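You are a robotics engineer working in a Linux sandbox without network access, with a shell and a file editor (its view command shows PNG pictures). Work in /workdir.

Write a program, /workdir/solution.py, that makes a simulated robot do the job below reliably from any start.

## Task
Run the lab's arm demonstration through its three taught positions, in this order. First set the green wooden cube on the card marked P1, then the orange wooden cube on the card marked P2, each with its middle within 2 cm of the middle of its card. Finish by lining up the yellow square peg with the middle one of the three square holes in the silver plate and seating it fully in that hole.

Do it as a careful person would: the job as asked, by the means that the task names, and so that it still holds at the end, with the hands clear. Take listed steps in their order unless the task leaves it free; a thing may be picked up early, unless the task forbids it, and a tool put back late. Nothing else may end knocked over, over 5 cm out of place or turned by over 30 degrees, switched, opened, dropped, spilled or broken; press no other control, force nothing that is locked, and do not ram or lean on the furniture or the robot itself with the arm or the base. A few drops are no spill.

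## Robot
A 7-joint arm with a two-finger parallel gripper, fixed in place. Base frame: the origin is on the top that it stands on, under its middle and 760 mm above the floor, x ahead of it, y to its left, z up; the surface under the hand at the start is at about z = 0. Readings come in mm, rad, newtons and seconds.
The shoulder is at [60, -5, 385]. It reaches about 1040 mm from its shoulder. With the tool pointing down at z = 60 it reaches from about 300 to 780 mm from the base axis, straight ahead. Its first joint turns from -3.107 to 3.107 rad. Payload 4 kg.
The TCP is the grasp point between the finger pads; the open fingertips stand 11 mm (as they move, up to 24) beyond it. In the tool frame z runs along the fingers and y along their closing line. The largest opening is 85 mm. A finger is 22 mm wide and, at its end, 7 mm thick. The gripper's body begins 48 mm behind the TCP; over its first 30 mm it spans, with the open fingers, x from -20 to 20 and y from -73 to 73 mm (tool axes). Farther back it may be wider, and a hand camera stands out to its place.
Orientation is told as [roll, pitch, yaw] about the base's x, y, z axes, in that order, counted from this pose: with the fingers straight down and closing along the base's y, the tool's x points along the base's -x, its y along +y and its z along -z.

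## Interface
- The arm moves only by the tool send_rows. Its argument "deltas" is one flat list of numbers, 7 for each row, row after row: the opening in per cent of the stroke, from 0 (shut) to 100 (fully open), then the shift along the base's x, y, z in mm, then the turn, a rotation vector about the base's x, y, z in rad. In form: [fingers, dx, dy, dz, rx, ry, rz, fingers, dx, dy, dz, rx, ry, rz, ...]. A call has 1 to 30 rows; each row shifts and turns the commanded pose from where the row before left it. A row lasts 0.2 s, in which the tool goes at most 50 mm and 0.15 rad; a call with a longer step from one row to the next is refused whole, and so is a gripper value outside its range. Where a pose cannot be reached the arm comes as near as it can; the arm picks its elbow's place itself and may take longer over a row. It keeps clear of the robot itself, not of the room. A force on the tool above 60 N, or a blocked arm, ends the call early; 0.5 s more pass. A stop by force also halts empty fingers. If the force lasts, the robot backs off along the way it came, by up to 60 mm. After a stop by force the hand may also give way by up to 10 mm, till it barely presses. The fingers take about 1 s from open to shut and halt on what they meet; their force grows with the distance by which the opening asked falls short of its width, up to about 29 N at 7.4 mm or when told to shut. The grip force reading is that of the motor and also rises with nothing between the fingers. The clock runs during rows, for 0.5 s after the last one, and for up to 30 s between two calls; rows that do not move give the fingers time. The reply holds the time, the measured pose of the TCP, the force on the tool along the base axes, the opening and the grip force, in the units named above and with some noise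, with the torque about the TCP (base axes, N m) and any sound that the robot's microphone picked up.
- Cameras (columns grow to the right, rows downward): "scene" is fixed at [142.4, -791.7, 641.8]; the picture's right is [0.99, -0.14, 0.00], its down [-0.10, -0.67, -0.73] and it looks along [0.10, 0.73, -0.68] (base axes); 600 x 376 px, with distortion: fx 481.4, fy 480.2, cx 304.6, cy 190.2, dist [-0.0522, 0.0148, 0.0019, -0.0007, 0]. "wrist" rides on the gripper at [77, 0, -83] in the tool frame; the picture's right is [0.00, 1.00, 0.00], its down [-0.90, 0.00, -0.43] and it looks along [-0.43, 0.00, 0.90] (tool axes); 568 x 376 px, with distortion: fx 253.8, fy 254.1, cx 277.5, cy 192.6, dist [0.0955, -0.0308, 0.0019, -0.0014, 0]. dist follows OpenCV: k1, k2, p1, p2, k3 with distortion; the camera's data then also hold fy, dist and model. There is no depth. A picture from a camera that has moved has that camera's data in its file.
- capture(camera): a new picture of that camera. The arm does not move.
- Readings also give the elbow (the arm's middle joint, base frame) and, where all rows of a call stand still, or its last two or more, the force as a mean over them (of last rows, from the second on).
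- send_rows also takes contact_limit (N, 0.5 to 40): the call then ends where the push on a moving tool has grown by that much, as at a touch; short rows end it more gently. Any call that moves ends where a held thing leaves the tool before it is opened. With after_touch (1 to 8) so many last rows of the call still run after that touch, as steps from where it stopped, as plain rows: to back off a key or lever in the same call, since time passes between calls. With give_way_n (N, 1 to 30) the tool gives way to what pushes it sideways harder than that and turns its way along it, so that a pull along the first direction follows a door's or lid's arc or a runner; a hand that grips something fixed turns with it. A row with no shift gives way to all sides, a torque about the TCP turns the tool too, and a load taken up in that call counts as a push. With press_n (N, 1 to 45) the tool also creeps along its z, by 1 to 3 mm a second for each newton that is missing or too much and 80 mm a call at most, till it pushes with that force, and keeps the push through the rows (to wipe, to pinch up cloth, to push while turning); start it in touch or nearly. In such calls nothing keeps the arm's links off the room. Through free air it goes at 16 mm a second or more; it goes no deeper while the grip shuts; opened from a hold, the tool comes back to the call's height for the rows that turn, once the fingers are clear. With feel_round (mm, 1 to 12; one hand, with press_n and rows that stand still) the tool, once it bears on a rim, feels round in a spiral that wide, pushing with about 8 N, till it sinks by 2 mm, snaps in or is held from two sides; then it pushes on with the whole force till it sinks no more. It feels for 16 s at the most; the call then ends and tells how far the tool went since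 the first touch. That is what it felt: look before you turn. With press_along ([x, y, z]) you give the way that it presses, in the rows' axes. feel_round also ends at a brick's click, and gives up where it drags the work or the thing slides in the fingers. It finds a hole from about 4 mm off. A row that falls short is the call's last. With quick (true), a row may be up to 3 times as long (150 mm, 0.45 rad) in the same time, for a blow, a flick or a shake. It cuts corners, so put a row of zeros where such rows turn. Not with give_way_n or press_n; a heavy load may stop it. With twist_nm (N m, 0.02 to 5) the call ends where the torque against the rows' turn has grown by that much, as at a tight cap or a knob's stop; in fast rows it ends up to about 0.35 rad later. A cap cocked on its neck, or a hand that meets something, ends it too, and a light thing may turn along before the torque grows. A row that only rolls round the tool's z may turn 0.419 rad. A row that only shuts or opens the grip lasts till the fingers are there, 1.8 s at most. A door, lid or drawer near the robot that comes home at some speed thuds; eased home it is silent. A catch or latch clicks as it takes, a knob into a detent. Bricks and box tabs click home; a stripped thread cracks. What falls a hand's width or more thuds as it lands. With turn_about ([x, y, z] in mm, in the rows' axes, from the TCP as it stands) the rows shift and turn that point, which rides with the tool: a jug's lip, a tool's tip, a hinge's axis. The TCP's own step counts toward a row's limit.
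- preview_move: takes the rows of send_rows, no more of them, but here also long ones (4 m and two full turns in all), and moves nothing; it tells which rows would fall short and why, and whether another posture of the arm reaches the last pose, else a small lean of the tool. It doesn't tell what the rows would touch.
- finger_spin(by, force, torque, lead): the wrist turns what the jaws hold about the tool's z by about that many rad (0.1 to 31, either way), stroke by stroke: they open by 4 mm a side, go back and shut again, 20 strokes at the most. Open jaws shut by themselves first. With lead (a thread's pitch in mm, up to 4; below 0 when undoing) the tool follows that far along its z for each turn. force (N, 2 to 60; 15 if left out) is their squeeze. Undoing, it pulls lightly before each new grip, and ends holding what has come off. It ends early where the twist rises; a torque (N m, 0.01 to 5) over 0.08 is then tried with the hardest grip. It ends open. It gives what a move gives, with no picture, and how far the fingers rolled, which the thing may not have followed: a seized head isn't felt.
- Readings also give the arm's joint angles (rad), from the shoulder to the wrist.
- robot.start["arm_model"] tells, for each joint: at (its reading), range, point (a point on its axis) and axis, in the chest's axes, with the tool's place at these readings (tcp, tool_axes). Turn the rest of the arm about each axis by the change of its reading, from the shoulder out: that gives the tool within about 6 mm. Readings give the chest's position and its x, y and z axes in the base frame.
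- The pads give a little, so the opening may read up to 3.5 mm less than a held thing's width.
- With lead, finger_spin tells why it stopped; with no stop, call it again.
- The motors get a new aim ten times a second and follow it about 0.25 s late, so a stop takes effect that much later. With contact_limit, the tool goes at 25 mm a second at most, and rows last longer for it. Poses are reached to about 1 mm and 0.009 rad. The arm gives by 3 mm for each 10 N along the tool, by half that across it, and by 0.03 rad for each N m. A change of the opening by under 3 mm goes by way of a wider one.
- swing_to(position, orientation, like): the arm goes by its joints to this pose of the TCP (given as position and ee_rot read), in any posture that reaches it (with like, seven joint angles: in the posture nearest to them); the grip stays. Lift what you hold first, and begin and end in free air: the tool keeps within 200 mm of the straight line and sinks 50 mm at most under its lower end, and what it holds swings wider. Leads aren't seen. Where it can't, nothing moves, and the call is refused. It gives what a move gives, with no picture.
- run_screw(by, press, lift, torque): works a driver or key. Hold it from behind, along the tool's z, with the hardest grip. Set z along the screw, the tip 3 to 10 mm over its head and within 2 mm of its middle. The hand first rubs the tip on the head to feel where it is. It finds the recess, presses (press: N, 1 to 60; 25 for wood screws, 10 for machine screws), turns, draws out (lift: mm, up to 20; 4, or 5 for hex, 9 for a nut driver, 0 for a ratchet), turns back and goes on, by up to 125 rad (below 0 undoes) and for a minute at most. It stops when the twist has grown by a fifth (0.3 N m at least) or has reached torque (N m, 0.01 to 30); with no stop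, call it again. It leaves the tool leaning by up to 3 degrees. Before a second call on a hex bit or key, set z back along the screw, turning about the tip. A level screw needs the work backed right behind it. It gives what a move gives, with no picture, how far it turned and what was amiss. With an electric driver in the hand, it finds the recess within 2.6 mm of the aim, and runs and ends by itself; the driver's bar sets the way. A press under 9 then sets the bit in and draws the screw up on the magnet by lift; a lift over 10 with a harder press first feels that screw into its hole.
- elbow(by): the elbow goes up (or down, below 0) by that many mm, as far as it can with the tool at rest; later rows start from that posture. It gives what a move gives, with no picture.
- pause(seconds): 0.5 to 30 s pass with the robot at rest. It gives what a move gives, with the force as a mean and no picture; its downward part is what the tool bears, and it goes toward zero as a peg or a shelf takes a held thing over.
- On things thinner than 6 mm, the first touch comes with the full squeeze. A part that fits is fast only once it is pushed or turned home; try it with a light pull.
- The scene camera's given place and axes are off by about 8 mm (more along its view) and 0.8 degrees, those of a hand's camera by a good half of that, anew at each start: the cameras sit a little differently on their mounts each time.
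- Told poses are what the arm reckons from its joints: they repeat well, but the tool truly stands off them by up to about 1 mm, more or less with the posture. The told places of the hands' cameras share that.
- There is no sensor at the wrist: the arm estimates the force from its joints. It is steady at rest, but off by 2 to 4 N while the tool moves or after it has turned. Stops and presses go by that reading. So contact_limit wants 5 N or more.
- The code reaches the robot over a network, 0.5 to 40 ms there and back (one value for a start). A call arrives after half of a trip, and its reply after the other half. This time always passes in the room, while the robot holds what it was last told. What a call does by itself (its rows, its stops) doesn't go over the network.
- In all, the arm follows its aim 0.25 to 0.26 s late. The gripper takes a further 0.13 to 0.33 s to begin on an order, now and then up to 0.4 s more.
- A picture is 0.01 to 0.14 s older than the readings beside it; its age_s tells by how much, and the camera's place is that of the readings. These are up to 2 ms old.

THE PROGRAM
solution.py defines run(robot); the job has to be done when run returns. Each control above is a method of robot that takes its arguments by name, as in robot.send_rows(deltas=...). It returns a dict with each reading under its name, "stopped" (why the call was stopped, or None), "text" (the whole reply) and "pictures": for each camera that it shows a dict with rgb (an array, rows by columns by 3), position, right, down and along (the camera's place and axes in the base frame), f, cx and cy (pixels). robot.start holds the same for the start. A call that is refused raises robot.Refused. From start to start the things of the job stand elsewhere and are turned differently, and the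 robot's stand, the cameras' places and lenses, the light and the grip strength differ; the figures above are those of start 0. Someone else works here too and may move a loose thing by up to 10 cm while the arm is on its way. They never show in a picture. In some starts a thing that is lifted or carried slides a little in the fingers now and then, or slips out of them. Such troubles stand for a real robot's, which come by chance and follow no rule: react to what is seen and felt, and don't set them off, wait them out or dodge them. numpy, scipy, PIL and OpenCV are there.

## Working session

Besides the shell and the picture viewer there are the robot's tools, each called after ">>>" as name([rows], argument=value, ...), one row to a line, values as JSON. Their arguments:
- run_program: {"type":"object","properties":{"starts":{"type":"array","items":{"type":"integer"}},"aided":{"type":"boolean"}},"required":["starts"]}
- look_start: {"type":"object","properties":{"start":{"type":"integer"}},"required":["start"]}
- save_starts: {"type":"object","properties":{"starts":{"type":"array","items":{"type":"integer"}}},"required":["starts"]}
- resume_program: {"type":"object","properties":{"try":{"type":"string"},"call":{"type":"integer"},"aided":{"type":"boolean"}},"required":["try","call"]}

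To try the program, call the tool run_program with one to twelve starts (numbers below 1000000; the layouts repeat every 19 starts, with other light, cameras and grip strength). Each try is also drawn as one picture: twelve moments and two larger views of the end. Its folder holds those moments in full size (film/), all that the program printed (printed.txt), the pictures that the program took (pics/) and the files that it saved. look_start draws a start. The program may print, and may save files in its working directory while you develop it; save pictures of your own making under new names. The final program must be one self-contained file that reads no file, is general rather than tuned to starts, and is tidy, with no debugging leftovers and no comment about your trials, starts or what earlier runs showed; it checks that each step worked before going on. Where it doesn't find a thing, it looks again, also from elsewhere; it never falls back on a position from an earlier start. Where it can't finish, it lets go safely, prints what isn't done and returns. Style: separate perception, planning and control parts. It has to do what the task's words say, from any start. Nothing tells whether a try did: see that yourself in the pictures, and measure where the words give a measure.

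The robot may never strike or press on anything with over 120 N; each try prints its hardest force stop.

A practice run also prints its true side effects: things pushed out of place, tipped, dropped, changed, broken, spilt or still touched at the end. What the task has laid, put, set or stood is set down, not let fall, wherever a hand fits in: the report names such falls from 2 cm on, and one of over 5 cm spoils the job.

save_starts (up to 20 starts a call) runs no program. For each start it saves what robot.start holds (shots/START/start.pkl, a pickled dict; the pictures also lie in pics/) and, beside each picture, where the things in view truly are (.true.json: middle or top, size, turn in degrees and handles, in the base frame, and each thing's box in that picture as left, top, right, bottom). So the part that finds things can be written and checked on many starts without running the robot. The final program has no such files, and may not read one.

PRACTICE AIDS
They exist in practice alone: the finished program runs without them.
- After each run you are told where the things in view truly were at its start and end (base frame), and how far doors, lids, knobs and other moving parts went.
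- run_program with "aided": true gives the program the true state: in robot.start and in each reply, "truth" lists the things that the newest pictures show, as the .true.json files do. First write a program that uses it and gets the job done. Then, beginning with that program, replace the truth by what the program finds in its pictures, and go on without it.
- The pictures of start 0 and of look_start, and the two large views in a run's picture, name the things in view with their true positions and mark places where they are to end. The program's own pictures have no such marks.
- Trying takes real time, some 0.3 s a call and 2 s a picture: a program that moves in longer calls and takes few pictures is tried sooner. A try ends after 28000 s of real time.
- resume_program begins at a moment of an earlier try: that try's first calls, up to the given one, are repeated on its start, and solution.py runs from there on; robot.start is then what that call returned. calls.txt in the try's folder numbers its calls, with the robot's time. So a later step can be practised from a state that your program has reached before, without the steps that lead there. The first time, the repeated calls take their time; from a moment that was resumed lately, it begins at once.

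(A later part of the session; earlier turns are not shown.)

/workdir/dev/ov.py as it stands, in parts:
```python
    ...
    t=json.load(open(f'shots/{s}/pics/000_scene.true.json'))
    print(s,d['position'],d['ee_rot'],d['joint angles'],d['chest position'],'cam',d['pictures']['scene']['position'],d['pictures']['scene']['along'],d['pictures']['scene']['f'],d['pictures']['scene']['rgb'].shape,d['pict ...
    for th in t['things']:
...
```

View /workdir/dev/wr0.png

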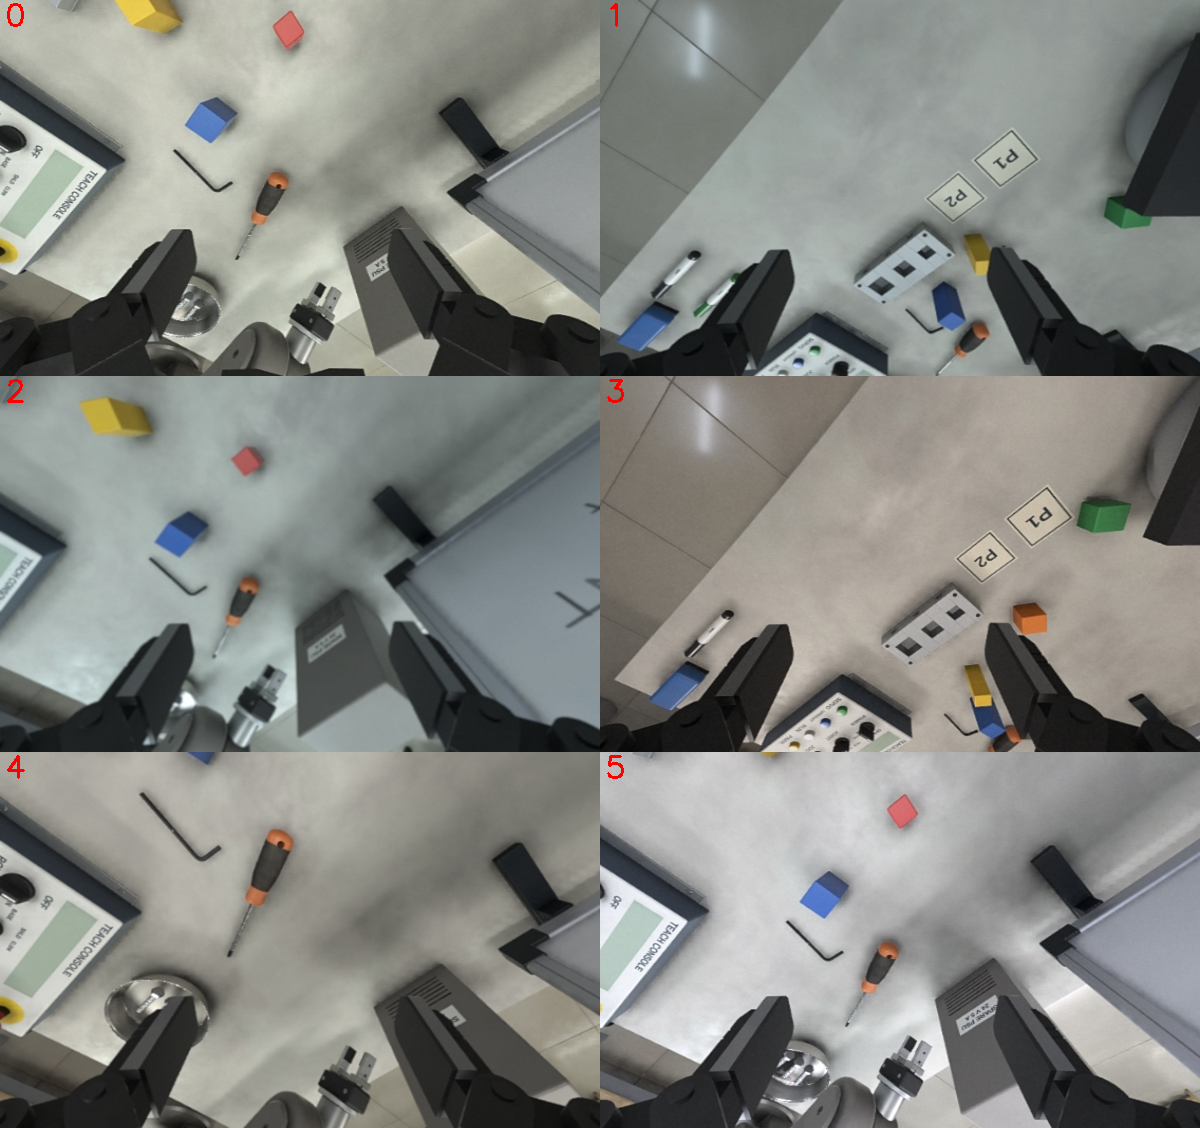

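View /workdir/dev/wr2.png

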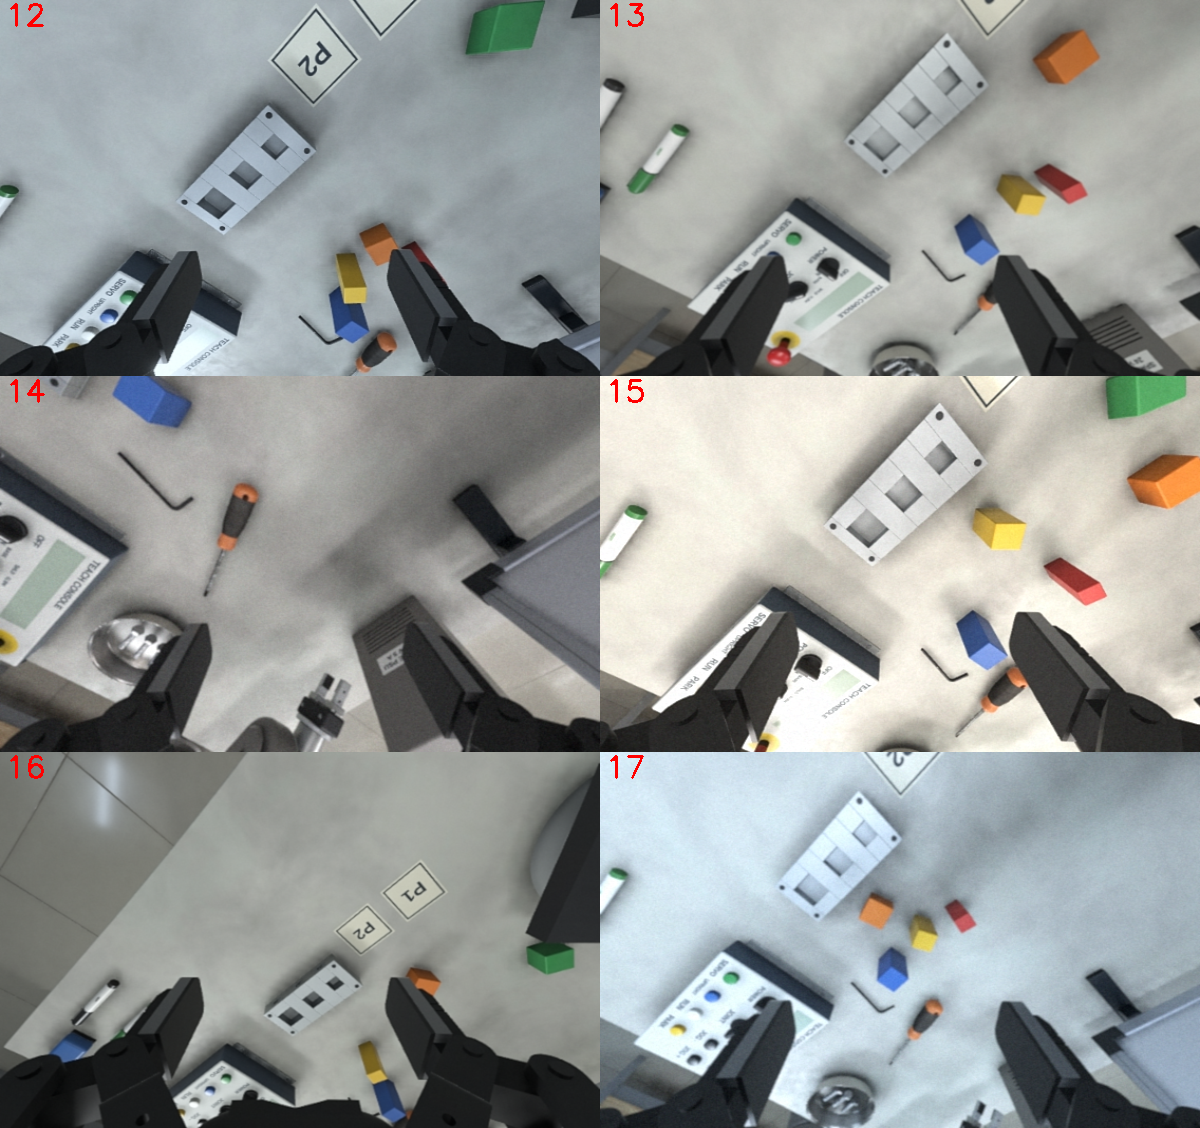

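```bash
cd /workdir; cat > dev/cam.py <<'E'
import pickle, json, numpy as np, cv2
def proj(p, X):
    X=np.atleast_2d(np.asarray(X,float))
    R=np.array([p['right'],p['down'],p['along']],float)
    c=(X-np.array(p['position']))@R.T
    x=c[:,0]/c[:,2]; y=c[:,1]/c[:,2]
    k1,k2,p1,p2,k3=p['dist']; r2=x*x+y*y; f=1+k1*r2+k2*r2*r2+k3*r2**3
    xd=x*f+2*p1*x*y+p2*(r2+2*x*x); yd=y*f+p1*(r2+2*y*y)+2*p2*x*y
    return np.c_[p['f']*xd+p['cx'],p['fy']*yd+p['cy']]
def ray(p,uv):
    K=np.array([[p['f'],0,p['cx']],[0,p['fy'],p['cy']],[0,0,1]])
    n=cv2.undistortPoints(np.asarray(uv,float).reshape(-1,1,2),K,np.array(p['dist'],float)).reshape(-1,2)
    R=np.array([p['right'],p['down'],p['along']],float)
    return np.c_[n,np.ones(len(n))]@R
def onz(p,uv,z):
    d=ray(p,uv); o=np.array(p['position']); return o+d*((z-o[2])/d[:,2])[:,None]
def load(s): return pickle.load(open(f'/workdir/shots/{s}/start.pkl','rb'))
E
cat > dev/a.py <<'E'
from cam import *
# ortho views at z=100
outs=[]
for s in [0,1,3,7,8,9,10,13,14,16,17,2]:
    p=load(s)['pictures']['scene']
    xs=np.arange(-300,300,1.5); 
    X,Y=np.meshgrid(xs,xs[::-1])
    uv=proj(p,np.c_[X.ravel(),Y.ravel(),np.full(X.size,100.)]).reshape(*X.shape,2).astype(np.float32)
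    im=cv2.remap(p['rgb'][:,:,::-1],uv[...,0],uv[...,1],cv2.INTER_LINEAR)
    im=(255*(im/255.)**0.6).astype(np.uint8)
    for g in range(-300,300,100):
        k=int((g+300)/1.5); cv2.line(im,(k,0),(k,400),(0,255,255),1); cv2.line(im,(0,k),(400,k),(0,255,255),1)
    cv2.putText(im,str(s),(5,25),0,1,(0,0,255),2); outs.append(im)
cv2.imwrite('/workdir/dev/o.png',np.vstack([np.hstack(outs[i:i+4]) for i in (0,4,8)]))
p=load(8)['pictures']['scene']
cv2.imwrite('/workdir/dev/o2.png',cv2.resize((255*(p['rgb'][:,:,::-1]/255.)**0.7).astype(np.uint8),None,fx=2.4,fy=2.4,interpolation=cv2.INTER_CUBIC))
E
cd dev; python3 a.py; cat ../shots/8/pics/000_scene.true.json
```

```text
{"time_s": 0.0, "things": [{"name": "wooden cube", "centre": [-150.0, 86.0, 20.0], "size": [40.0, 40.0, 40.0], "yaw": 79.0, "tilt": 0, "foot_top_z": [0.0, 40.0], "box": [224, 130, 246, 153]}, {"name": "first taught point", "top": [4.0, -194.0, 0.0], "size": [74.0, 74.0], "yaw": -45.0}, {"name": "wooden cube", "centre": [114.0, -200.0, 20.0], "size": [40.0, 40.0, 40.0], "yaw": 85.0, "tilt": 0, "foot_top_z": [0.0, 40.0], "box": [301, 240, 324, 269]}, {"name": "second taught point", "top": [74.0, -265.0, 0.0], "size": [74.0, 74.0], "yaw": -45.0}, {"name": "square peg", "centre": [274.0, -108.0, 38.0], "size": [30.0, 30.0, 75.0], "yaw": -174.0, "tilt": 0, "foot_top_z": [0.0, 75.0], "box": [382, 213, 401, 242]}, {"name": "medium square hole", "top": [209.0, -351.0, 6.0], "size": [30.0, 30.0], "yaw": -45.0}]}
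```

View /workdir/dev/o.png

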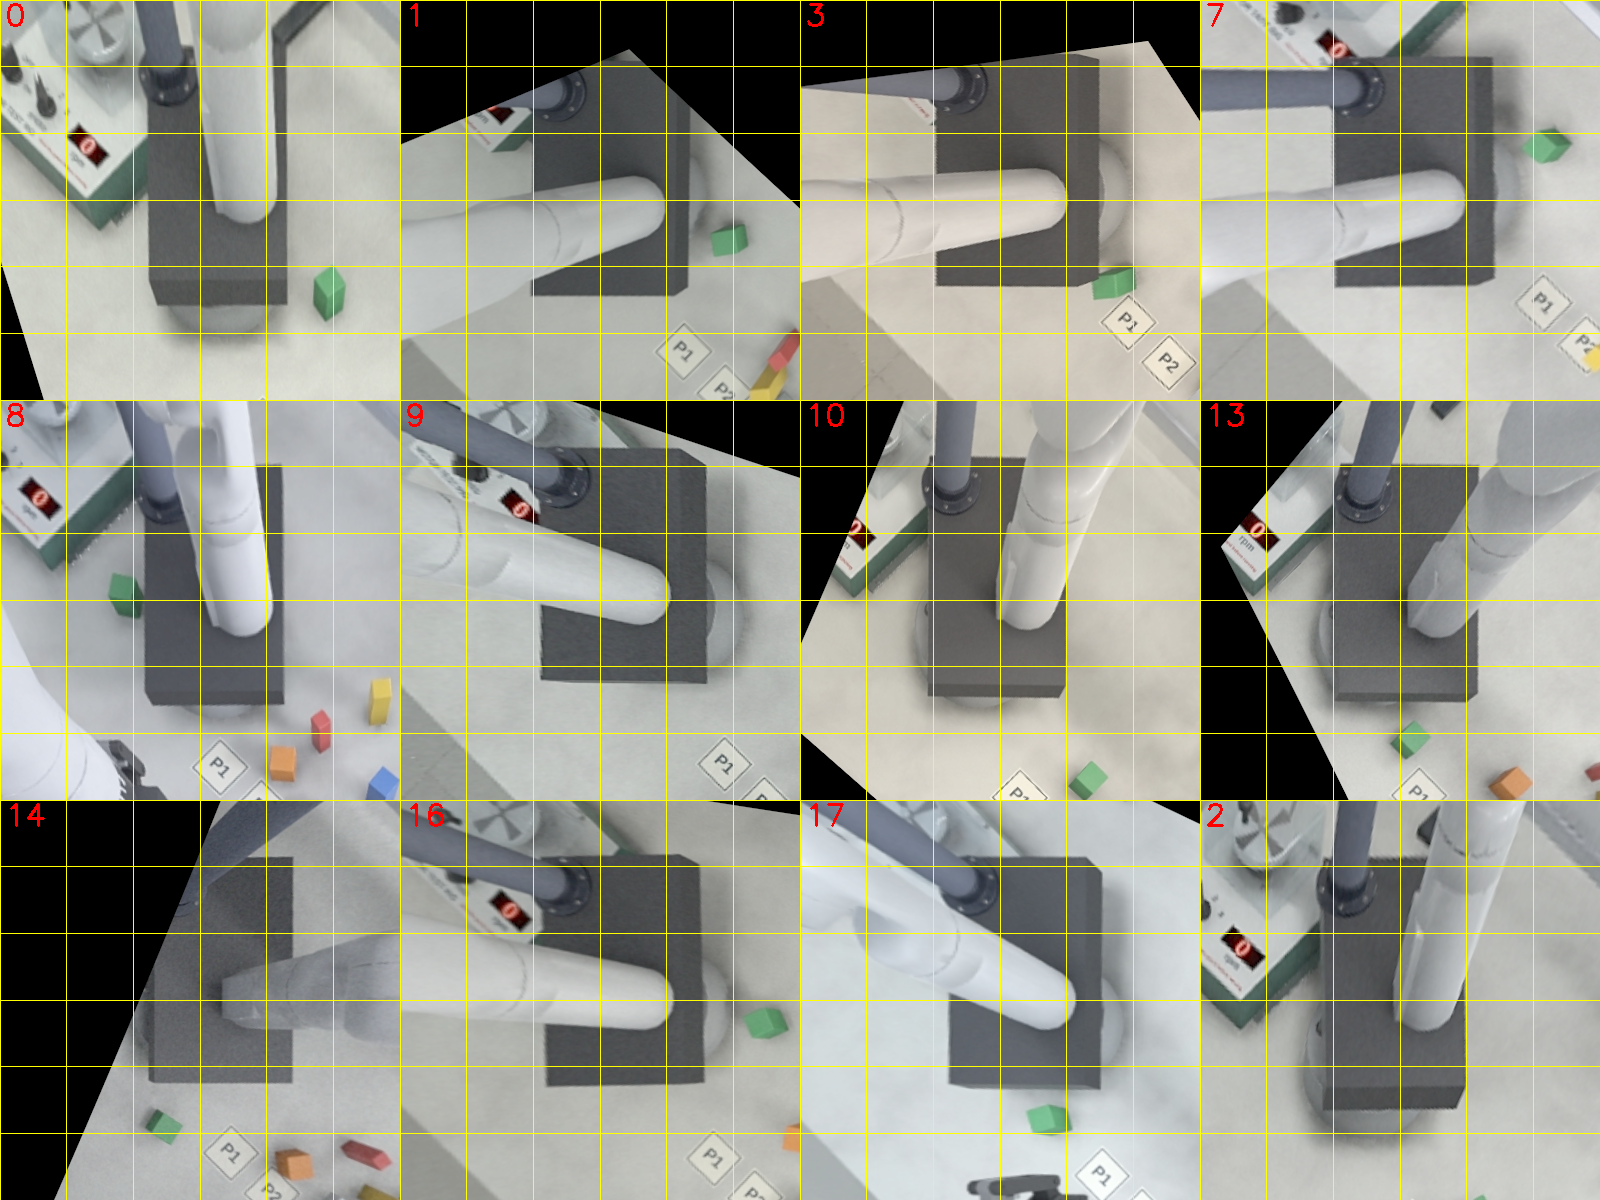

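View /workdir/dev/o2.png

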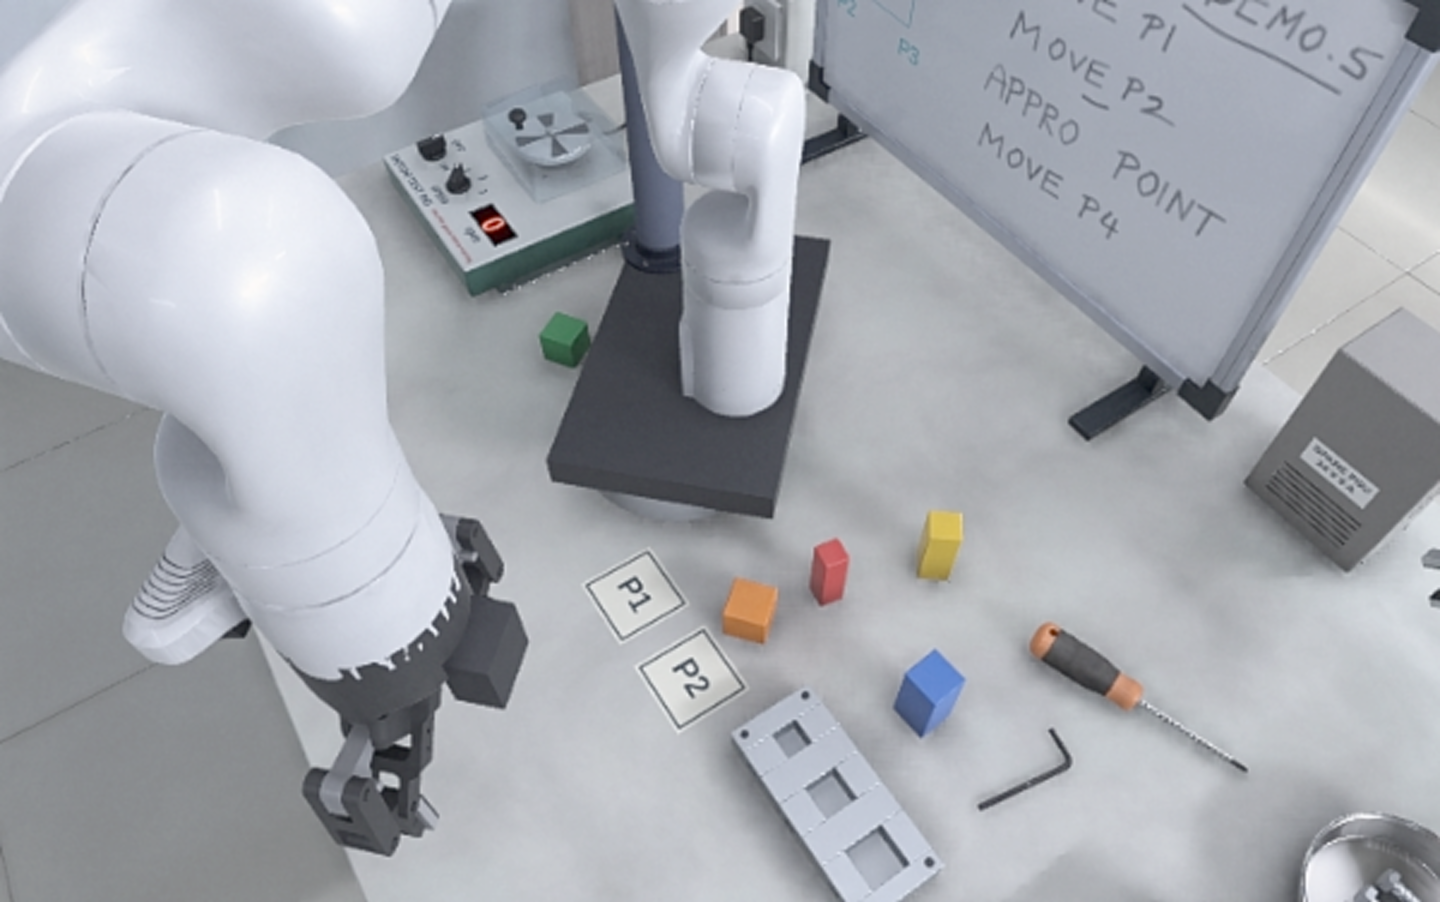

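>>> save_starts(starts=[19,20,21,22,23,24,25,26,27,28,29,30,31,32,33,34,35,36,37])

```text
shots/19: start.pkl, pics/000_scene.true.json, pics/000_wrist.true.json
shots/20: start.pkl, pics/000_scene.true.json, pics/000_wrist.true.json
shots/21: start.pkl, pics/000_scene.true.json, pics/000_wrist.true.json
shots/22: start.pkl, pics/000_scene.true.json, pics/000_wrist.true.json
shots/23: start.pkl, pics/000_scene.true.json, pics/000_wrist.true.json
shots/24: start.pkl, pics/000_scene.true.json, pics/000_wrist.true.json
shots/25: start.pkl, pics/000_scene.true.json, pics/000_wrist.true.json
shots/26: start.pkl, pics/000_scene.true.json, pics/000_wrist.true.json
shots/27: start.pkl, pics/000_scene.true.json, pics/000_wrist.true.json
shots/28: start.pkl, pics/000_scene.true.json, pics/000_wrist.true.json
shots/29: start.pkl, pics/000_scene.true.json, pics/000_wrist.true.json
shots/30: start.pkl, pics/000_scene.true.json, pics/000_wrist.true.json
shots/31: start.pkl, pics/000_scene.true.json, pics/000_wrist.true.json
shots/32: start.pkl, pics/000_scene.true.json, pics/000_wrist.true.json
shots/33: start.pkl, pics/000_scene.true.json, pics/000_wrist.true.json
shots/34: start.pkl, pics/000_scene.true.json, pics/000_wrist.true.json
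shots/35: start.pkl, pics/000_scene.true.json, pics/000_wrist.true.json
shots/36: start.pkl, pics/000_scene.true.json, pics/000_wrist.true.json
shots/37: start.pkl, pics/000_scene.true.json, pics/000_wrist.true.json
```

```bash
cd /workdir; cat > solution.py <<'E'
import numpy as np, time
from scipy.spatial.transform import Rotation as Rot
def run(robot):
    s=robot.start
    print([k for k in s], [m for m in dir(robot) if not m.startswith('_')])
    p=np.array(s['position'])
    def prev(target,rv):
        d=np.array(target)-p
        t=time.time()
        r=robot.preview_move(deltas=[100,*map(float,d),*map(float,rv)])
        print(target,rv,{k:v for k,v in r.items() if k!='pictures'},time.time()-t)
    prev([300,-300,100],[0,0,0])
    prev([103,-153,20],[0,0,0])
    prev([103,-153,20],[0.7,0,0])
    prev([103,-153,20],[-0.7,0,0])
    prev([74,-265,20],[0,0,0])
    prev([900,-265,20],[0,0,0])
    r=robot.send_rows(deltas=[100,-40,-40,0,0,0,0.1]*4)
    print({k:v for k,v in r.items() if k!='pictures'}, list(r['pictures']))
    r=robot.capture(camera='wrist')
    print({k:v for k,v in r.items() if k!='pictures'}, list(r['pictures']))
    r=robot.send_rows(deltas=[0,0,0,0,0,0,0.0])
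    print(r['text'])
    r=robot.capture(camera='wrist')
    r=robot.send_rows(deltas=[50,0,0,0,0,0,0.0])
    print(r['text'])
    r=robot.capture(camera='wrist')
    r=robot.swing_to(position=[250,-300,150],orientation=[0,0,1.5])
    print(r['text'])
    r=robot.capture(camera='scene')
    r=robot.swing_to(position=[250,-300,150],orientation=[0.3,0.2,-1.5])
    print(r['text'])
    r=robot.capture(camera='scene')
    r=robot.capture(camera='wrist')
    print({a:b for a,b in r['pictures']['wrist'].items() if a!='rgb'})
    r=robot.elbow(by=-50)
    print(r['text'])
    r=robot.pause(seconds=0.5)
    print(r['text'])
E
```

```text
(no output)
```

>>> run_program(starts=[0], aided=true)

```text
start 0: the program crashed; ended at 0 s after 7 calls; force stops 0; side effects: none; picture: runs/004_start0/film.png
truly, at the start (base frame, mm): wooden cube middle [192.0, -57.0, 20.0], turned -145.0 degrees; first taught point top [74.0, -265.0, 0.0], turned -45.0 degrees; wooden cube middle [302.0, -323.0, 20.0], turned -85.0 degrees; second taught point top [145.0, -336.0, 0.0], turned -45.0 degrees; square peg middle [375.0, -355.0, 38.0], turned 116.0 degrees; medium square hole top [280.0, -421.0, 6.0], turned -45.0 degrees; square peg middle [494.0, -305.0, 38.0], turned -40.0 degrees; square peg middle [395.0, -206.0, 38.0], turned -54.0 degrees; cross screwdriver middle [678.0, -263.0, 15.0], turned -25.0 degrees; power supply case middle [726.0, -32.0, 105.0], turned -45.0 degrees; hex key middle [579.0, -341.0, 3.0], turned 35.0 degrees; teaching arm upper jaw middle [782.0, -145.0, 101.0], slid to 0.0 (shut 0.0, open 11.0); teaching arm wrist middle [842.0, -205.0, 149.0], turned to -0.0 degrees (shut -5.0, open 80.0); teaching arm lower jaw middle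 [803.0, -166.0, 69.0], slid to -0.0 (shut 0.0, open 11.0); console power switch middle [519.0, -548.0, 61.0], turned to 0.0 degrees (shut 0.0, open 90.0)
truly, at the end (base frame, mm): wooden cube middle [192.0, -57.0, 20.0], turned -145.0 degrees; first taught point top [74.0, -265.0, 0.0], turned -45.0 degrees; wooden cube middle [302.0, -323.0, 20.0], turned -85.0 degrees; second taught point top [145.0, -336.0, 0.0], turned -45.0 degrees; square peg middle [375.0, -355.0, 38.0], turned 116.0 degrees; medium square hole top [280.0, -421.0, 6.0], turned -45.0 degrees; square peg middle [494.0, -305.0, 38.0], turned -40.0 degrees; square peg middle [395.0, -206.0, 38.0], turned -54.0 degrees; cross screwdriver middle [678.0, -263.0, 15.0], turned -25.0 degrees; power supply case middle [726.0, -32.0, 105.0], turned -45.0 degrees; hex key middle [579.0, -341.0, 3.0], turned 35.0 degrees; teaching arm upper jaw middle [782.0, -145.0, 101.0], slid to 0.0 (shut 0.0, open 11.0); teaching arm wrist middle [842.0, -205.0, 149.0], turned to -0.0 degrees (shut -5.0, open 80.0); teaching arm lower jaw middle [803.0, -166.0, 69.0], slid to -0.0 (shut 0.0, open 11.0); console power switch middle [519.0, -548.0, 61.0], turned to 0.0 degrees (shut 0.0, open 90.0)
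truly, parts that move: teaching arm upper jaw slides from 0 (shut) to 11 (open) mm: 0 at the start, 0 to 0 on the way, 0 at the end; teaching arm wrist turns from -5 (shut) to 80 (open) degrees: -0 at the start, -0 to -0 on the way, -0 at the end; teaching arm lower jaw slides from 0 (shut) to 11 (open) mm: -0 at the start, -0 to -0 on the way, -0 at the end; console power switch turns from 0 (shut) to 90 (open) degrees: 0 at the start, 0 to 0 on the way, 0 at the end
, 40.0, 40.0], 'yaw': -85.0, 'tilt': 0, 'foot_top_z': [0.0, 40.0]}, {'name': 'second taught point', 'top': [145.0, -336.0, 0.0], 'size': [74.0, 74.0], 'yaw': -45.0}, {'name': 'square peg', 'centre': [375.0, -355.0, 38.0], 'size': [30.0, 30.0, 75.0], 'yaw': 116.0, 'tilt': 0, 'foot_top_z': [0.0, 75.0]}, {'name': 'medium square hole', 'top': [280.0, -421.0, 6.0], 'size': [30.0, 30.0], 'yaw': -45.0}, {'name': 'square peg', 'centre': [494.0, -305.0, 38.0], 'size': [36.0, 36.0, 75.0], 'yaw': -40.0, 'tilt': 0, 'foot_top_z': [0.0, 75.0]}, {'name': 'square peg', 'centre': [395.0, -206.0, 38.0], 'size': [24.0, 24.0, 75.0], 'yaw': -54.0, 'tilt': 0, 'foot_top_z': [0.0, 75.0]}, {'name': 'cross screwdriver', 'centre': [678.0, -263.0, 15.0], 'size': [204.0, 34.0, 31.0], 'yaw': -25.0, 'tilt': 0, 'foot_top_z': [0.0, 31.0], 'handles': [[626.0, -239.0, 15.0]]}, {'name': 'power supply case', 'centre': [726.0, -32.0, 105.0], 'size': [129.0, 95.0, 209.0], 'yaw': -45.0, 'tilt': 0, 'foot_top_z': [0.0, 209.0]}, {'name': 'hex key', 'centre': [579.0, -341.0, 3.0], 'size': [95.0, 36.0, 5.0], 'yaw': 35.0, 'tilt': 0, 'foot_top_z': [0.0, 5.0], 'handles': [[579.0, -358.0, 3.0]]}, {'name': 'teaching arm upper jaw', 'centre': [782.0, -145.0, 101.0], 'moves': 'slides', 'axis': [0.47, -0.47, -0.74], 'now': 0.0, 'shut_open': [0.0, 11.0]}, {'name':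 'teaching arm wrist', 'centre': [842.0, -205.0, 149.0], 'moves': 'turns', 'axis': [0.71, 0.71, 0.0], 'pivot': [856.0, -219.0, 167.0], 'now': -0.0, 'shut_open': [-5.0, 80.0]}, {'name': 'teaching arm lower jaw', 'centre': [803.0, -166.0, 69.0], 'moves': 'slides', 'axis': [-0.47, 0.47, 0.74], 'now': -0.0, 'shut_open': [0.0, 11.0]}, {'name': 'console power switch', 'centre': [519.0, -548.0, 61.0], 'handles': [[519.0, -548.0, 67.0]], 'moves': 'turns', 'axis': [0.0, 0.0, -1.0], 'pivot': [519.0, -548.0, 50.0], 'now': 0.0, 'shut_open': [0.0, 90.0]}]} 0.24241018295288086
Traceback (most recent call last):
  File "solution.py", line 18, in run
    r=robot.send_rows(deltas=[100,-40,-40,0,0,0,0.1]*4)
Refused: row 1 steps farther than a row can; nothing moved
```

```bash
cd /workdir; python3 - <<'E'
import re
s=open('solution.py').read()
s=s.replace("-40,-40,0","-30,-30,0").replace("if k!='pictures'","if k not in ('pictures','truth')")
open('solution.py','w').write(s)
import json,pickle
for k in range(19):
    a=json.load(open(f'shots/{k}/pics/000_scene.true.json'))['things']; b=json.load(open(f'shots/{k+19}/pics/000_scene.true.json'))['things']
    da=pickle.load(open(f'shots/{k}/start.pkl','rb'));db=pickle.load(open(f'shots/{k+19}/start.pkl','rb'))
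    print(k,[ (x.get('centre',x.get('top')),x['yaw'])==(y.get('centre',y.get('top')),y['yaw']) for x,y in zip(a[:6],b[:6])].count(True),da['position'],db['position'],db['pictures']['scene']['position'],db['pictures']['wrist']['f'],db['pictures']['wrist']['cx'])
E
```

```text
0 6 [504.1, -203.1, 317.9] [169.6, -427.3, 319.6] [ 589.  -139.6  796.3] 253.8 277.5
1 6 [19.1, -444.6, 321.9] [349.3, -365.4, 250.9] [  43.5 -737.   707.6] 253.8 277.5
2 6 [496.9, -116.7, 327.2] [505.5, -320.8, 295.5] [-204.1 -600.4  743.6] 253.8 277.5
3 6 [79.5, -458.1, 337.1] [503.5, -12.1, 332.8] [ 674.9 -364.3  794.4] 253.8 277.5
4 5 [519.0, -244.8, 286.3] [6.5, -459.5, 350.8] [ 637.8 -141.8  722.3] 253.8 277.5
5 6 [512.3, -180.8, 315.4] [107.0, -473.4, 348.3] [ 654.6 -174.9  709.4] 253.8 277.5
6 6 [143.6, -436.8, 312.6] [-111.7, -471.9, 284.5] [ 138.8 -857.2  796.6] 253.8 277.5
7 6 [271.4, -470.2, 300.7] [22.2, -509.8, 333.7] [ 450.6 -665.3  766.2] 253.8 277.5
8 6 [5.2, -459.4, 347.2] [480.6, -221.0, 359.7] [-745.3 -193.2 1050.8] 253.8 277.5
9 5 [169.7, -388.9, 314.1] [129.4, -440.8, 315.7] [ 656.6 -547.7  658.9] 253.8 277.5
10 6 [373.4, -400.7, 332.6] [7.0, -459.9, 263.9] [ 543.8 -749.3  620.9] 253.8 277.5
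11 6 [190.5, -500.7, 251.1] [539.3, -66.9, 251.9] [-233.8 -510.2  697.6] 253.8 277.5
12 5 [240.0, -360.4, 260.6] [473.8, -68.9, 330.8] [ -77.4 -532.5  787.2] 253.8 277.5
13 6 [305.5, -449.6, 308.2] [235.6, -494.8, 306.0] [790.9 -70.2 607.8] 253.8 277.5
14 5 [502.9, -206.3, 301.3] [317.8, -332.4, 353.4] [-277.5 -467.5  777.4] 253.8 277.5
15 6 [298.2, -430.0, 263.3] [5.7, -469.0, 275.9] [596.9 -53.8 721. ] 253.8 277.5
16 6 [40.6, -458.3, 343.5] [369.0, -276.3, 264.9] [ -31.6 -807.9  617.3] 253.8 277.5
17 6 [302.5, -346.5, 344.7] [99.0, -427.4, 345.9] [ 510.3 -530.   777.6] 253.8 277.5
18 5 [504.1, -258.9, 318.6] [264.3, -438.5, 251.8] [504.5 199.5 728.1] 253.8 277.5
```

>>> run_program(starts=[0], aided=true)

```text
start 0: the program ran to its end; ended at 15 s after 19 calls; force stops 0; side effects: none; picture: runs/005_start0/film.png
truly, at the start (base frame, mm): wooden cube middle [192.0, -57.0, 20.0], turned -145.0 degrees; first taught point top [74.0, -265.0, 0.0], turned -45.0 degrees; wooden cube middle [302.0, -323.0, 20.0], turned -85.0 degrees; second taught point top [145.0, -336.0, 0.0], turned -45.0 degrees; square peg middle [375.0, -355.0, 38.0], turned 116.0 degrees; medium square hole top [280.0, -421.0, 6.0], turned -45.0 degrees; square peg middle [494.0, -305.0, 38.0], turned -40.0 degrees; square peg middle [395.0, -206.0, 38.0], turned -54.0 degrees; cross screwdriver middle [678.0, -263.0, 15.0], turned -25.0 degrees; power supply case middle [726.0, -32.0, 105.0], turned -45.0 degrees; hex key middle [579.0, -341.0, 3.0], turned 35.0 degrees; teaching arm upper jaw middle [782.0, -145.0, 101.0], slid to 0.0 (shut 0.0, open 11.0); teaching arm wrist middle [842.0, -205.0, 149.0], turned to -0.0 degrees (shut -5.0, open 80.0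); teaching arm lower jaw middle [803.0, -166.0, 69.0], slid to -0.0 (shut 0.0, open 11.0); console power switch middle [519.0, -548.0, 61.0], turned to 0.0 degrees (shut 0.0, open 90.0)
truly, at the end (base frame, mm): wooden cube middle [192.0, -57.0, 20.0], turned -145.0 degrees; first taught point top [74.0, -265.0, 0.0], turned -45.0 degrees; wooden cube middle [302.0, -323.0, 20.0], turned -85.0 degrees; second taught point top [145.0, -336.0, 0.0], turned -45.0 degrees; square peg middle [375.0, -355.0, 38.0], turned 116.0 degrees; medium square hole top [280.0, -421.0, 6.0], turned -45.0 degrees; square peg middle [395.0, -206.0, 38.0], turned -54.0 degrees; square peg middle [494.0, -305.0, 38.0], turned -40.0 degrees; hex key middle [579.0, -341.0, 3.0], turned 35.0 degrees; console power switch middle [519.0, -548.0, 61.0], turned to 0.0 degrees (shut 0.0, open 90.0); cross screwdriver middle [678.0, -263.0, 15.0], turned -25.0 degrees
truly, parts that move: teaching arm upper jaw slides from 0 (shut) to 11 (open) mm: 0 at the start, 0 to 0 on the way, 0 at the end; teaching arm wrist turns from -5 (shut) to 80 (open) degrees: -0 at the start, -0 to -0 on the way, -0 at the end; teaching arm lower jaw slides from 0 (shut) to 11 (open) mm: -0 at the start, -0 to -0 on the way, -0 at the end; console power switch turns from 0 (shut) to 90 (open) degrees: 0 at the start, 0 to 0 on the way, 0 at the end; joint selector turns from -68 (shut) to 68 (open) degrees: -67.5 at the start, -67.5 to -67.5 on the way, -67.5 at the end; servo button slides from 0 (shut) to 4 (open) mm: -0 at the start, -0 to -0 on the way, -0 at the end; upright button slides from 0 (shut) to 4 (open) mm: -0 at the start, -0 to -0 on the way, -0 at the end
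ripper_force: 22.3
joint angles: [-0.387, 0.466, 0.599, 1.62, -0.286, 1.141, -1.684]
elbow: [235.9, -79.1, 759.1]
joints allow a turn about the tool's z of: [2.094, -6.109]
chest position: [0.0, -0.1, 384.9]
chest axes: [[1.0, 0.0, 0.0], [0.0, 1.0, 0.0], [0.0, 0.0, 1.0]]
t: 5.0
position: [383.5, -323.4, 317.7]
ee_rot: [-0.002, -0.004, 0.402]
ft_force: [-0.7, 0.1, -1.0]
mean force: [-0.79, 0.01, -1.07]
torque: [0.18, -0.05, 0.1]
grip_width: 42.9
gripper_force: 0.0
joint angles: [-0.387, 0.466, 0.599, 1.62, -0.286, 1.141, -1.684]
elbow: [235.9, -79.1, 759.1]
joints allow a turn about the tool's z of: [2.094, -6.109]
chest position: [0.0, -0.1, 384.9]
chest axes: [[1.0, 0.0, 0.0], [0.0, 1.0, 0.0], [0.0, 0.0, 1.0]]
t: 8.0
position: [250.0, -299.7, 149.8]
ee_rot: [0.002, 0.003, 1.503]
ft_force: [-0.6, -2.5, -4.2]
torque: [0.71, 0.07, 0.38]
grip_width: 42.9
gripper_force: 0.0
joint angles: [-1.171, 0.565, -0.223, 2.143, 0.283, 0.457, -0.911]
elbow: [141.9, -208.9, 740.9]
chest position: [0.0, -0.1, 384.9]
chest axes: [[1.0, 0.0, 0.0], [0.0, 1.0, 0.0], [0.0, 0.0, 1.0]]
t: 12.8
position: [250.2, -299.8, 150.3]
ee_rot: [0.3, 0.199, -1.499]
ft_force: [0.1, 4.3, 2.6]
torque: [-0.82, 0.15, -0.52]
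grip_width: 42.9
gripper_force: 0.0
joint angles: [-0.621, 0.862, 1.03, 2.105, -1.131, 1.194, -2.311]
elbow: [318.0, -195.0, 654.0]
chest position: [0.0, -0.1, 384.9]
chest axes: [[1.0, 0.0, 0.0], [0.0, 1.0, 0.0], [0.0, 0.0, 1.0]]
{'position': array([ 222.3, -241.9,  244.1]), 'right': array([0.9575, 0.0105, 0.2883]), 'down': array([-0.0566, -0.9731,  0.2233]), 'along': array([ 0.2829, -0.23  , -0.9311]), 'f': 253.8, 'cx': 277.5, 'cy': 192.6, 'fy': 254.1, 'dist': array([ 0.0955, -0.0308,  0.0019, -0.0014,  0.    ]), 'model': 'radial', 'age_s': 0.037}
t: 14.0
position: [250.1, -299.7, 149.6]
ee_rot: [0.3, 0.201, -1.497]
ft_force: [0.6, 2.5, 3.8]
torque: [-0.67, 0.26, -0.44]
grip_width: 42.9
gripper_force: 0.1
joint angles: [-0.532, 1.0, 1.23, 2.108, -1.21, 1.386, -2.229]
elbow: [363.0, -189.9, 606.9]
chest position: [0.0, -0.1, 384.9]
chest axes: [[1.0, 0.0, 0.0], [0.0, 1.0, 0.0], [0.0, 0.0, 1.0]]
t: 15.0
position: [250.2, -299.8, 149.8]
ee_rot: [0.302, 0.201, -1.497]
ft_force: [0.6, 2.3, 3.6]
mean force: [0.67, 2.28, 3.63]
torque: [-0.6, 0.24, -0.43]
grip_width: 42.9
gripper_force: 0.1
joint angles: [-0.534, 0.998, 1.23, 2.108, -1.21, 1.384, -2.231]
elbow: [362.0, -190.0, 608.0]
chest position: [0.0, -0.1, 384.9]
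chest axes: [[1.0, 0.0, 0.0], [0.0, 1.0, 0.0], [0.0, 0.0, 1.0]]
```

```bash
cd /workdir; ls runs/005_start0 runs/005_start0/pics; head -c 4500 runs/005_start0/printed.txt; cat runs/005_start0/calls.txt
```

```text
runs/005_start0:
calls.txt
film
film.png
pics
printed.txt
solution.py

runs/005_start0/pics:
000_scene.json
000_scene.png
000_wrist.json
000_wrist.png
008_wrist.json
008_wrist.png
010_wrist.json
010_wrist.png
013_wrist.json
013_wrist.png
015_scene.json
015_scene.png
017_scene.json
017_scene.png
018_wrist.json
018_wrist.png
['stopped', 'text', 't', 'position', 'ee_rot', 'ft_force', 'torque', 'grip_width', 'gripper_force', 'joint angles', 'elbow', 'chest position', 'chest axes', 'truth', 'pictures', 'arm_model'] ['Refused', 'start']
[300, -300, 100] [0, 0, 0] {'stopped': None, 'text': 'every row is in reach', 'every row is in reach': ''} 0.16621875762939453
[103, -153, 20] [0, 0, 0] {'stopped': None, 'text': 'would fall short: row 1 (row 1: joint 4 at its end (1 is at the shoulder); short by 160.0 mm and 0.0 rad; no clear posture reaches the last pose from here)', 'would fall short': 'row 1 (row 1: joint 4 at its end (1 is at the shoulder); short by 160.0 mm and 0.0 rad; no clear posture reaches the last pose from here)'} 0.24424123764038086
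[103, -153, 20] [0.7, 0, 0] {'stopped': None, 'text': "would fall short: row 1 (row 1: the arm would meet the robot's body; short by 39.0 mm and 0.052 rad; no clear posture reaches the last pose from here)", 'would fall short': "row 1 (row 1: the arm would meet the robot's body; short by 39.0 mm and 0.052 rad; no clear posture reaches the last pose from here)"} 0.26977062225341797
[103, -153, 20] [-0.7, 0, 0] {'stopped': None, 'text': 'would fall short: row 1 (row 1: joint 4 at its end (1 is at the shoulder); short by 237.0 mm and 0.332 rad; no clear posture reaches the last pose from here)', 'would fall short': 'row 1 (row 1: joint 4 at its end (1 is at the shoulder); short by 237.0 mm and 0.332 rad; no clear posture reaches the last pose from here)'} 0.22391200065612793
[74, -265, 20] [0, 0, 0] {'stopped': None, 'text': 'every row is in reach', 'every row is in reach': ''} 0.07829070091247559
[900, -265, 20] [0, 0, 0] {'stopped': None, 'text': 'would fall short: row 1 (row 1: joint 4 at its end (1 is at the shoulder); short by 184.0 mm and 0.0 rad; no clear posture reaches the last pose from here)', 'would fall short': 'row 1 (row 1: joint 4 at its end (1 is at the shoulder); short by 184.0 mm and 0.0 rad; no clear posture reaches the last pose from here)'} 0.23964810371398926
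{'stopped': None, 'text': "t: 1.4\nposition: [382.8, -324.1, 318.5]\nee_rot: [-0.002, -0.005, 0.402]\nft_force: [1.5, 0.2, -2.0]\ntorque: [0.16, 0.32, 0.08]\ngrip_width: 85.3\ngripper_force: 0.1\njoint angles: [-0.389, 0.466, 0.599, 1.618, -0.286, 1.143, -1.684]\nelbow: [234.9, -79.0, 759.1]\njoints allow a turn about the tool's z of: [2.094, -6.109]\nchest position: [0.0, -0.1, 384.9]\nchest axes: [[1.0, -0.0001, 0.0], [0.0001, 1.0, 0.0], [0.0, 0.0, 1.0]]", 't': 1.4, 'position': [382.8, -324.1, 318.5], 'ee_rot': [-0.002, -0.005, 0.402], 'ft_force': [1.5, 0.2, -2.0], 'torque': [0.16, 0.32, 0.08], 'grip_width': 85.3, 'gripper_force': 0.1, 'joint angles': [-0.389, 0.466, 0.599, 1.618, -0.286, 1.143, -1.684], 'elbow': [234.9, -79.0, 759.1], "joints allow a turn about the tool's z of": [2.094, -6.109], 'chest position': [0.0, -0.1, 384.9], 'chest axes': [[1.0, -0.0001, 0.0], [0.0001, 1.0, 0.0], [0.0, 0.0, 1.0]]} []
{'stopped': None, 'text': 'taken', 'taken': ''} ['wrist']
t: 3.5
position: [383.5, -323.4, 317.8]
ee_rot: [-0.002, -0.004, 0.402]
ft_force: [-0.8, 0.1, -1.2]
mean force: [-0.53, -0.2, -1.58]
torque: [0.17, -0.05, 0.09]
grip_width: 0.0
gripper_force: 22.3
joint angles: [-0.387, 0.466, 0.599, 1.62, -0.286, 1.141, -1.684]
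elbow: [235.9, -79.1, 759.1]
joints allow a turn about the tool's z of: [2.094, -6.109]
chest position: [0.0, -0.1, 384.9]
chest axes: [[1.0, 0.0, 0.0], [0.0, 1.0, 0.0], [0.0, 0.0, 1.0]]
t: 5.0
position: [383.5, -323.4, 317.7]
ee_rot: [-0.002, -0.004, 0.402]
ft_force: [-0.7, 0.1, -1.0]
mean force: [-0.79, 0.01, -1.07]
torque: [0.18, -0.05, 0.1]
grip_width: 42.9
gripper_force: 0.0
joint angles: [-0.387, 0.466, 0.599, 1.62, -0.286, 1.141, -1.684]
elbow: [235.9, -79.1, 759.1]
joints allow a turn about the tool's z of: [2.094, -6.109]
chest position: [0.0, -0.1, 384.9]
chest axes: [[1.0, 0.0, 0.0], [0.0, 1.0, 0.0], [0.0, 0.0, 1.0]]
t: 8.0
position: [250.0, -299.7, 149.8]
ee_rot: [0.002, 0.003, 1.503]
ft_force: [-0.6, -2.5, -4.2]
torque: [0.71, 0.07, 0.38]
grip_width: 42.9
gripper_force: 0.0
joint angles: [-1.171, 0.565, -0.223, 2.143, 0.283, 0.457, -0.911]
elbow: [141.9, -208.9, 740.9]
chest position: [0.0, -0.1, 384.9]
chest axes: [[1.0, 0.0, 0.0], [0.0, 1.0, 0.0], [0.0, 0.0, 1.0]]
t: 12.8
position: [250.2, -299.8, 150.3]
ee_rot: [0.3, 0.199, -1.499]
ft_force: [0.1, 4.3, 2.6]
torque: [-0.82, 0.15, -0.52]
grip_width: 42.9
gripper_force: 0.0
joint angles: [-0.621, 0.862, 1.03, 2.105, -1.131, 1.194, -2.311]
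el1 0.0 s preview_move
2 0.0 s preview_move
3 0.0 s preview_move
4 0.0 s preview_move
5 0.0 s preview_move
6 0.0 s preview_move
7 1.4 s send_rows
8 1.4 s capture
9 3.5 s send_rows
10 3.5 s capture
11 5.0 s send_rows
12 5.0 s capture
13 8.0 s swing_to
14 8.0 s capture
15 12.8 s swing_to
16 12.8 s capture
17 12.8 s capture
18 14.0 s elbow
19 15.0 s pause
```

View /workdir/runs/005_start0/film.png

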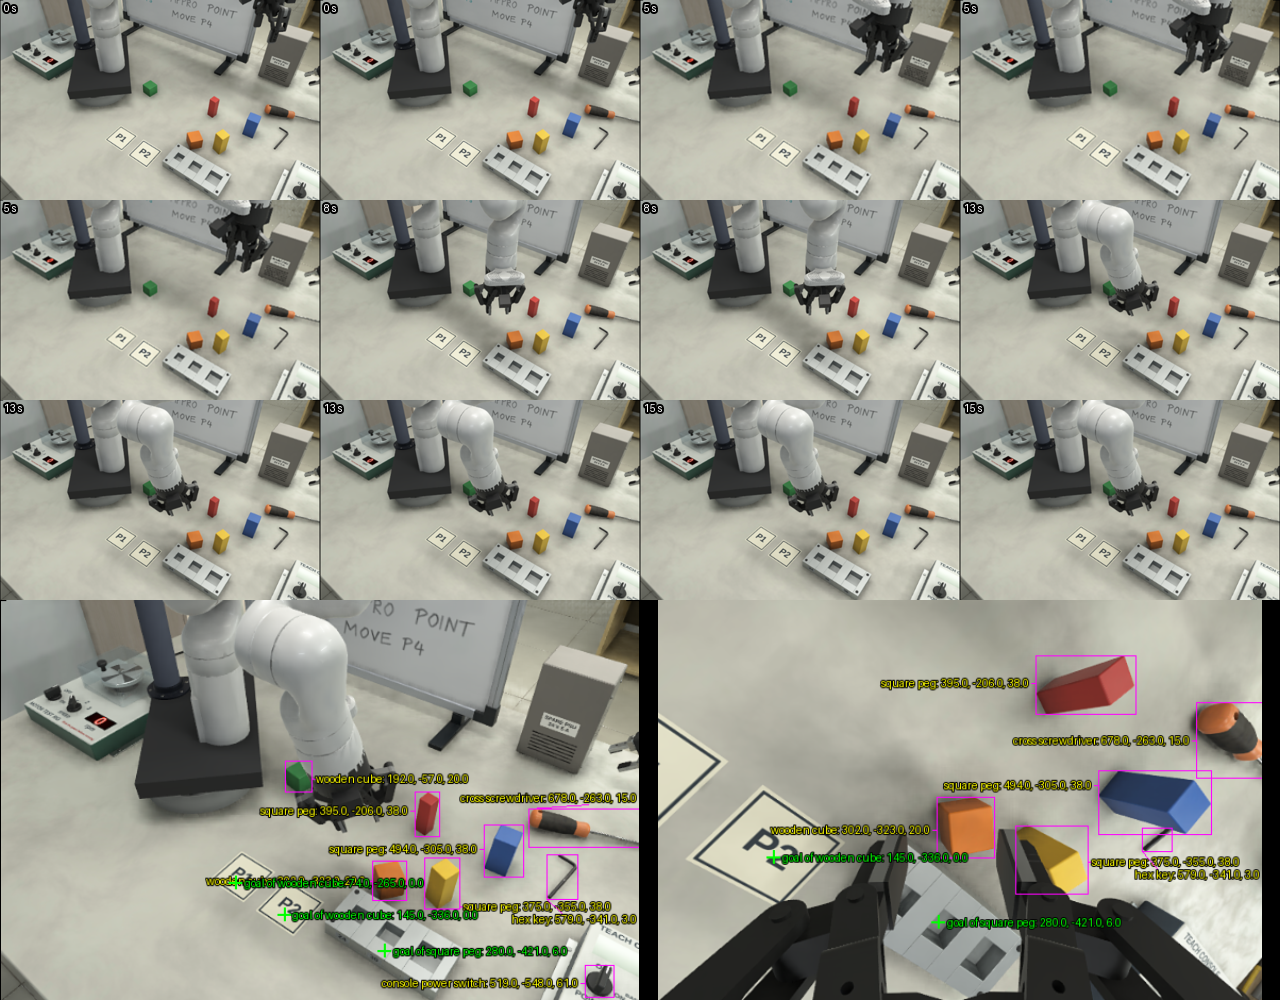

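```bash
cd /workdir; cat > solution.py <<'E'
import numpy as np, time, pickle
from scipy.spatial.transform import Rotation as Rot
R0=np.diag([-1.,1,-1])
def run(robot):
    c=robot.start['pictures']['scene']
    out=[]
    z=np.array(c['down']); 
    pos=np.array(c['position'])+470*np.array(c['along'])+110*z
    for x,g in [(np.array(c['right']),100),(-np.array(c['along']),100),(-np.array(c['along']),60),(-np.array(c['along']),35),(-np.array(c['right']),35),(np.array(c['along']),35)]:
        R=np.c_[x,np.cross(z,x),z]
        e=Rot.from_matrix(R@R0.T).as_euler('xyz')
        robot.swing_to(position=pos.tolist(),orientation=e.tolist())
        r=robot.send_rows(deltas=[g,0,0,0,0,0,0]*2)
        pic=robot.capture(camera='scene')['pictures']['scene']
        w=robot.capture(camera='wrist')['pictures']['wrist']
        out.append(({k:v for k,v in r.items()},pic,w))
    pickle.dump(out,open('hand.pkl','wb'))
E
```

```text
(no output)
```

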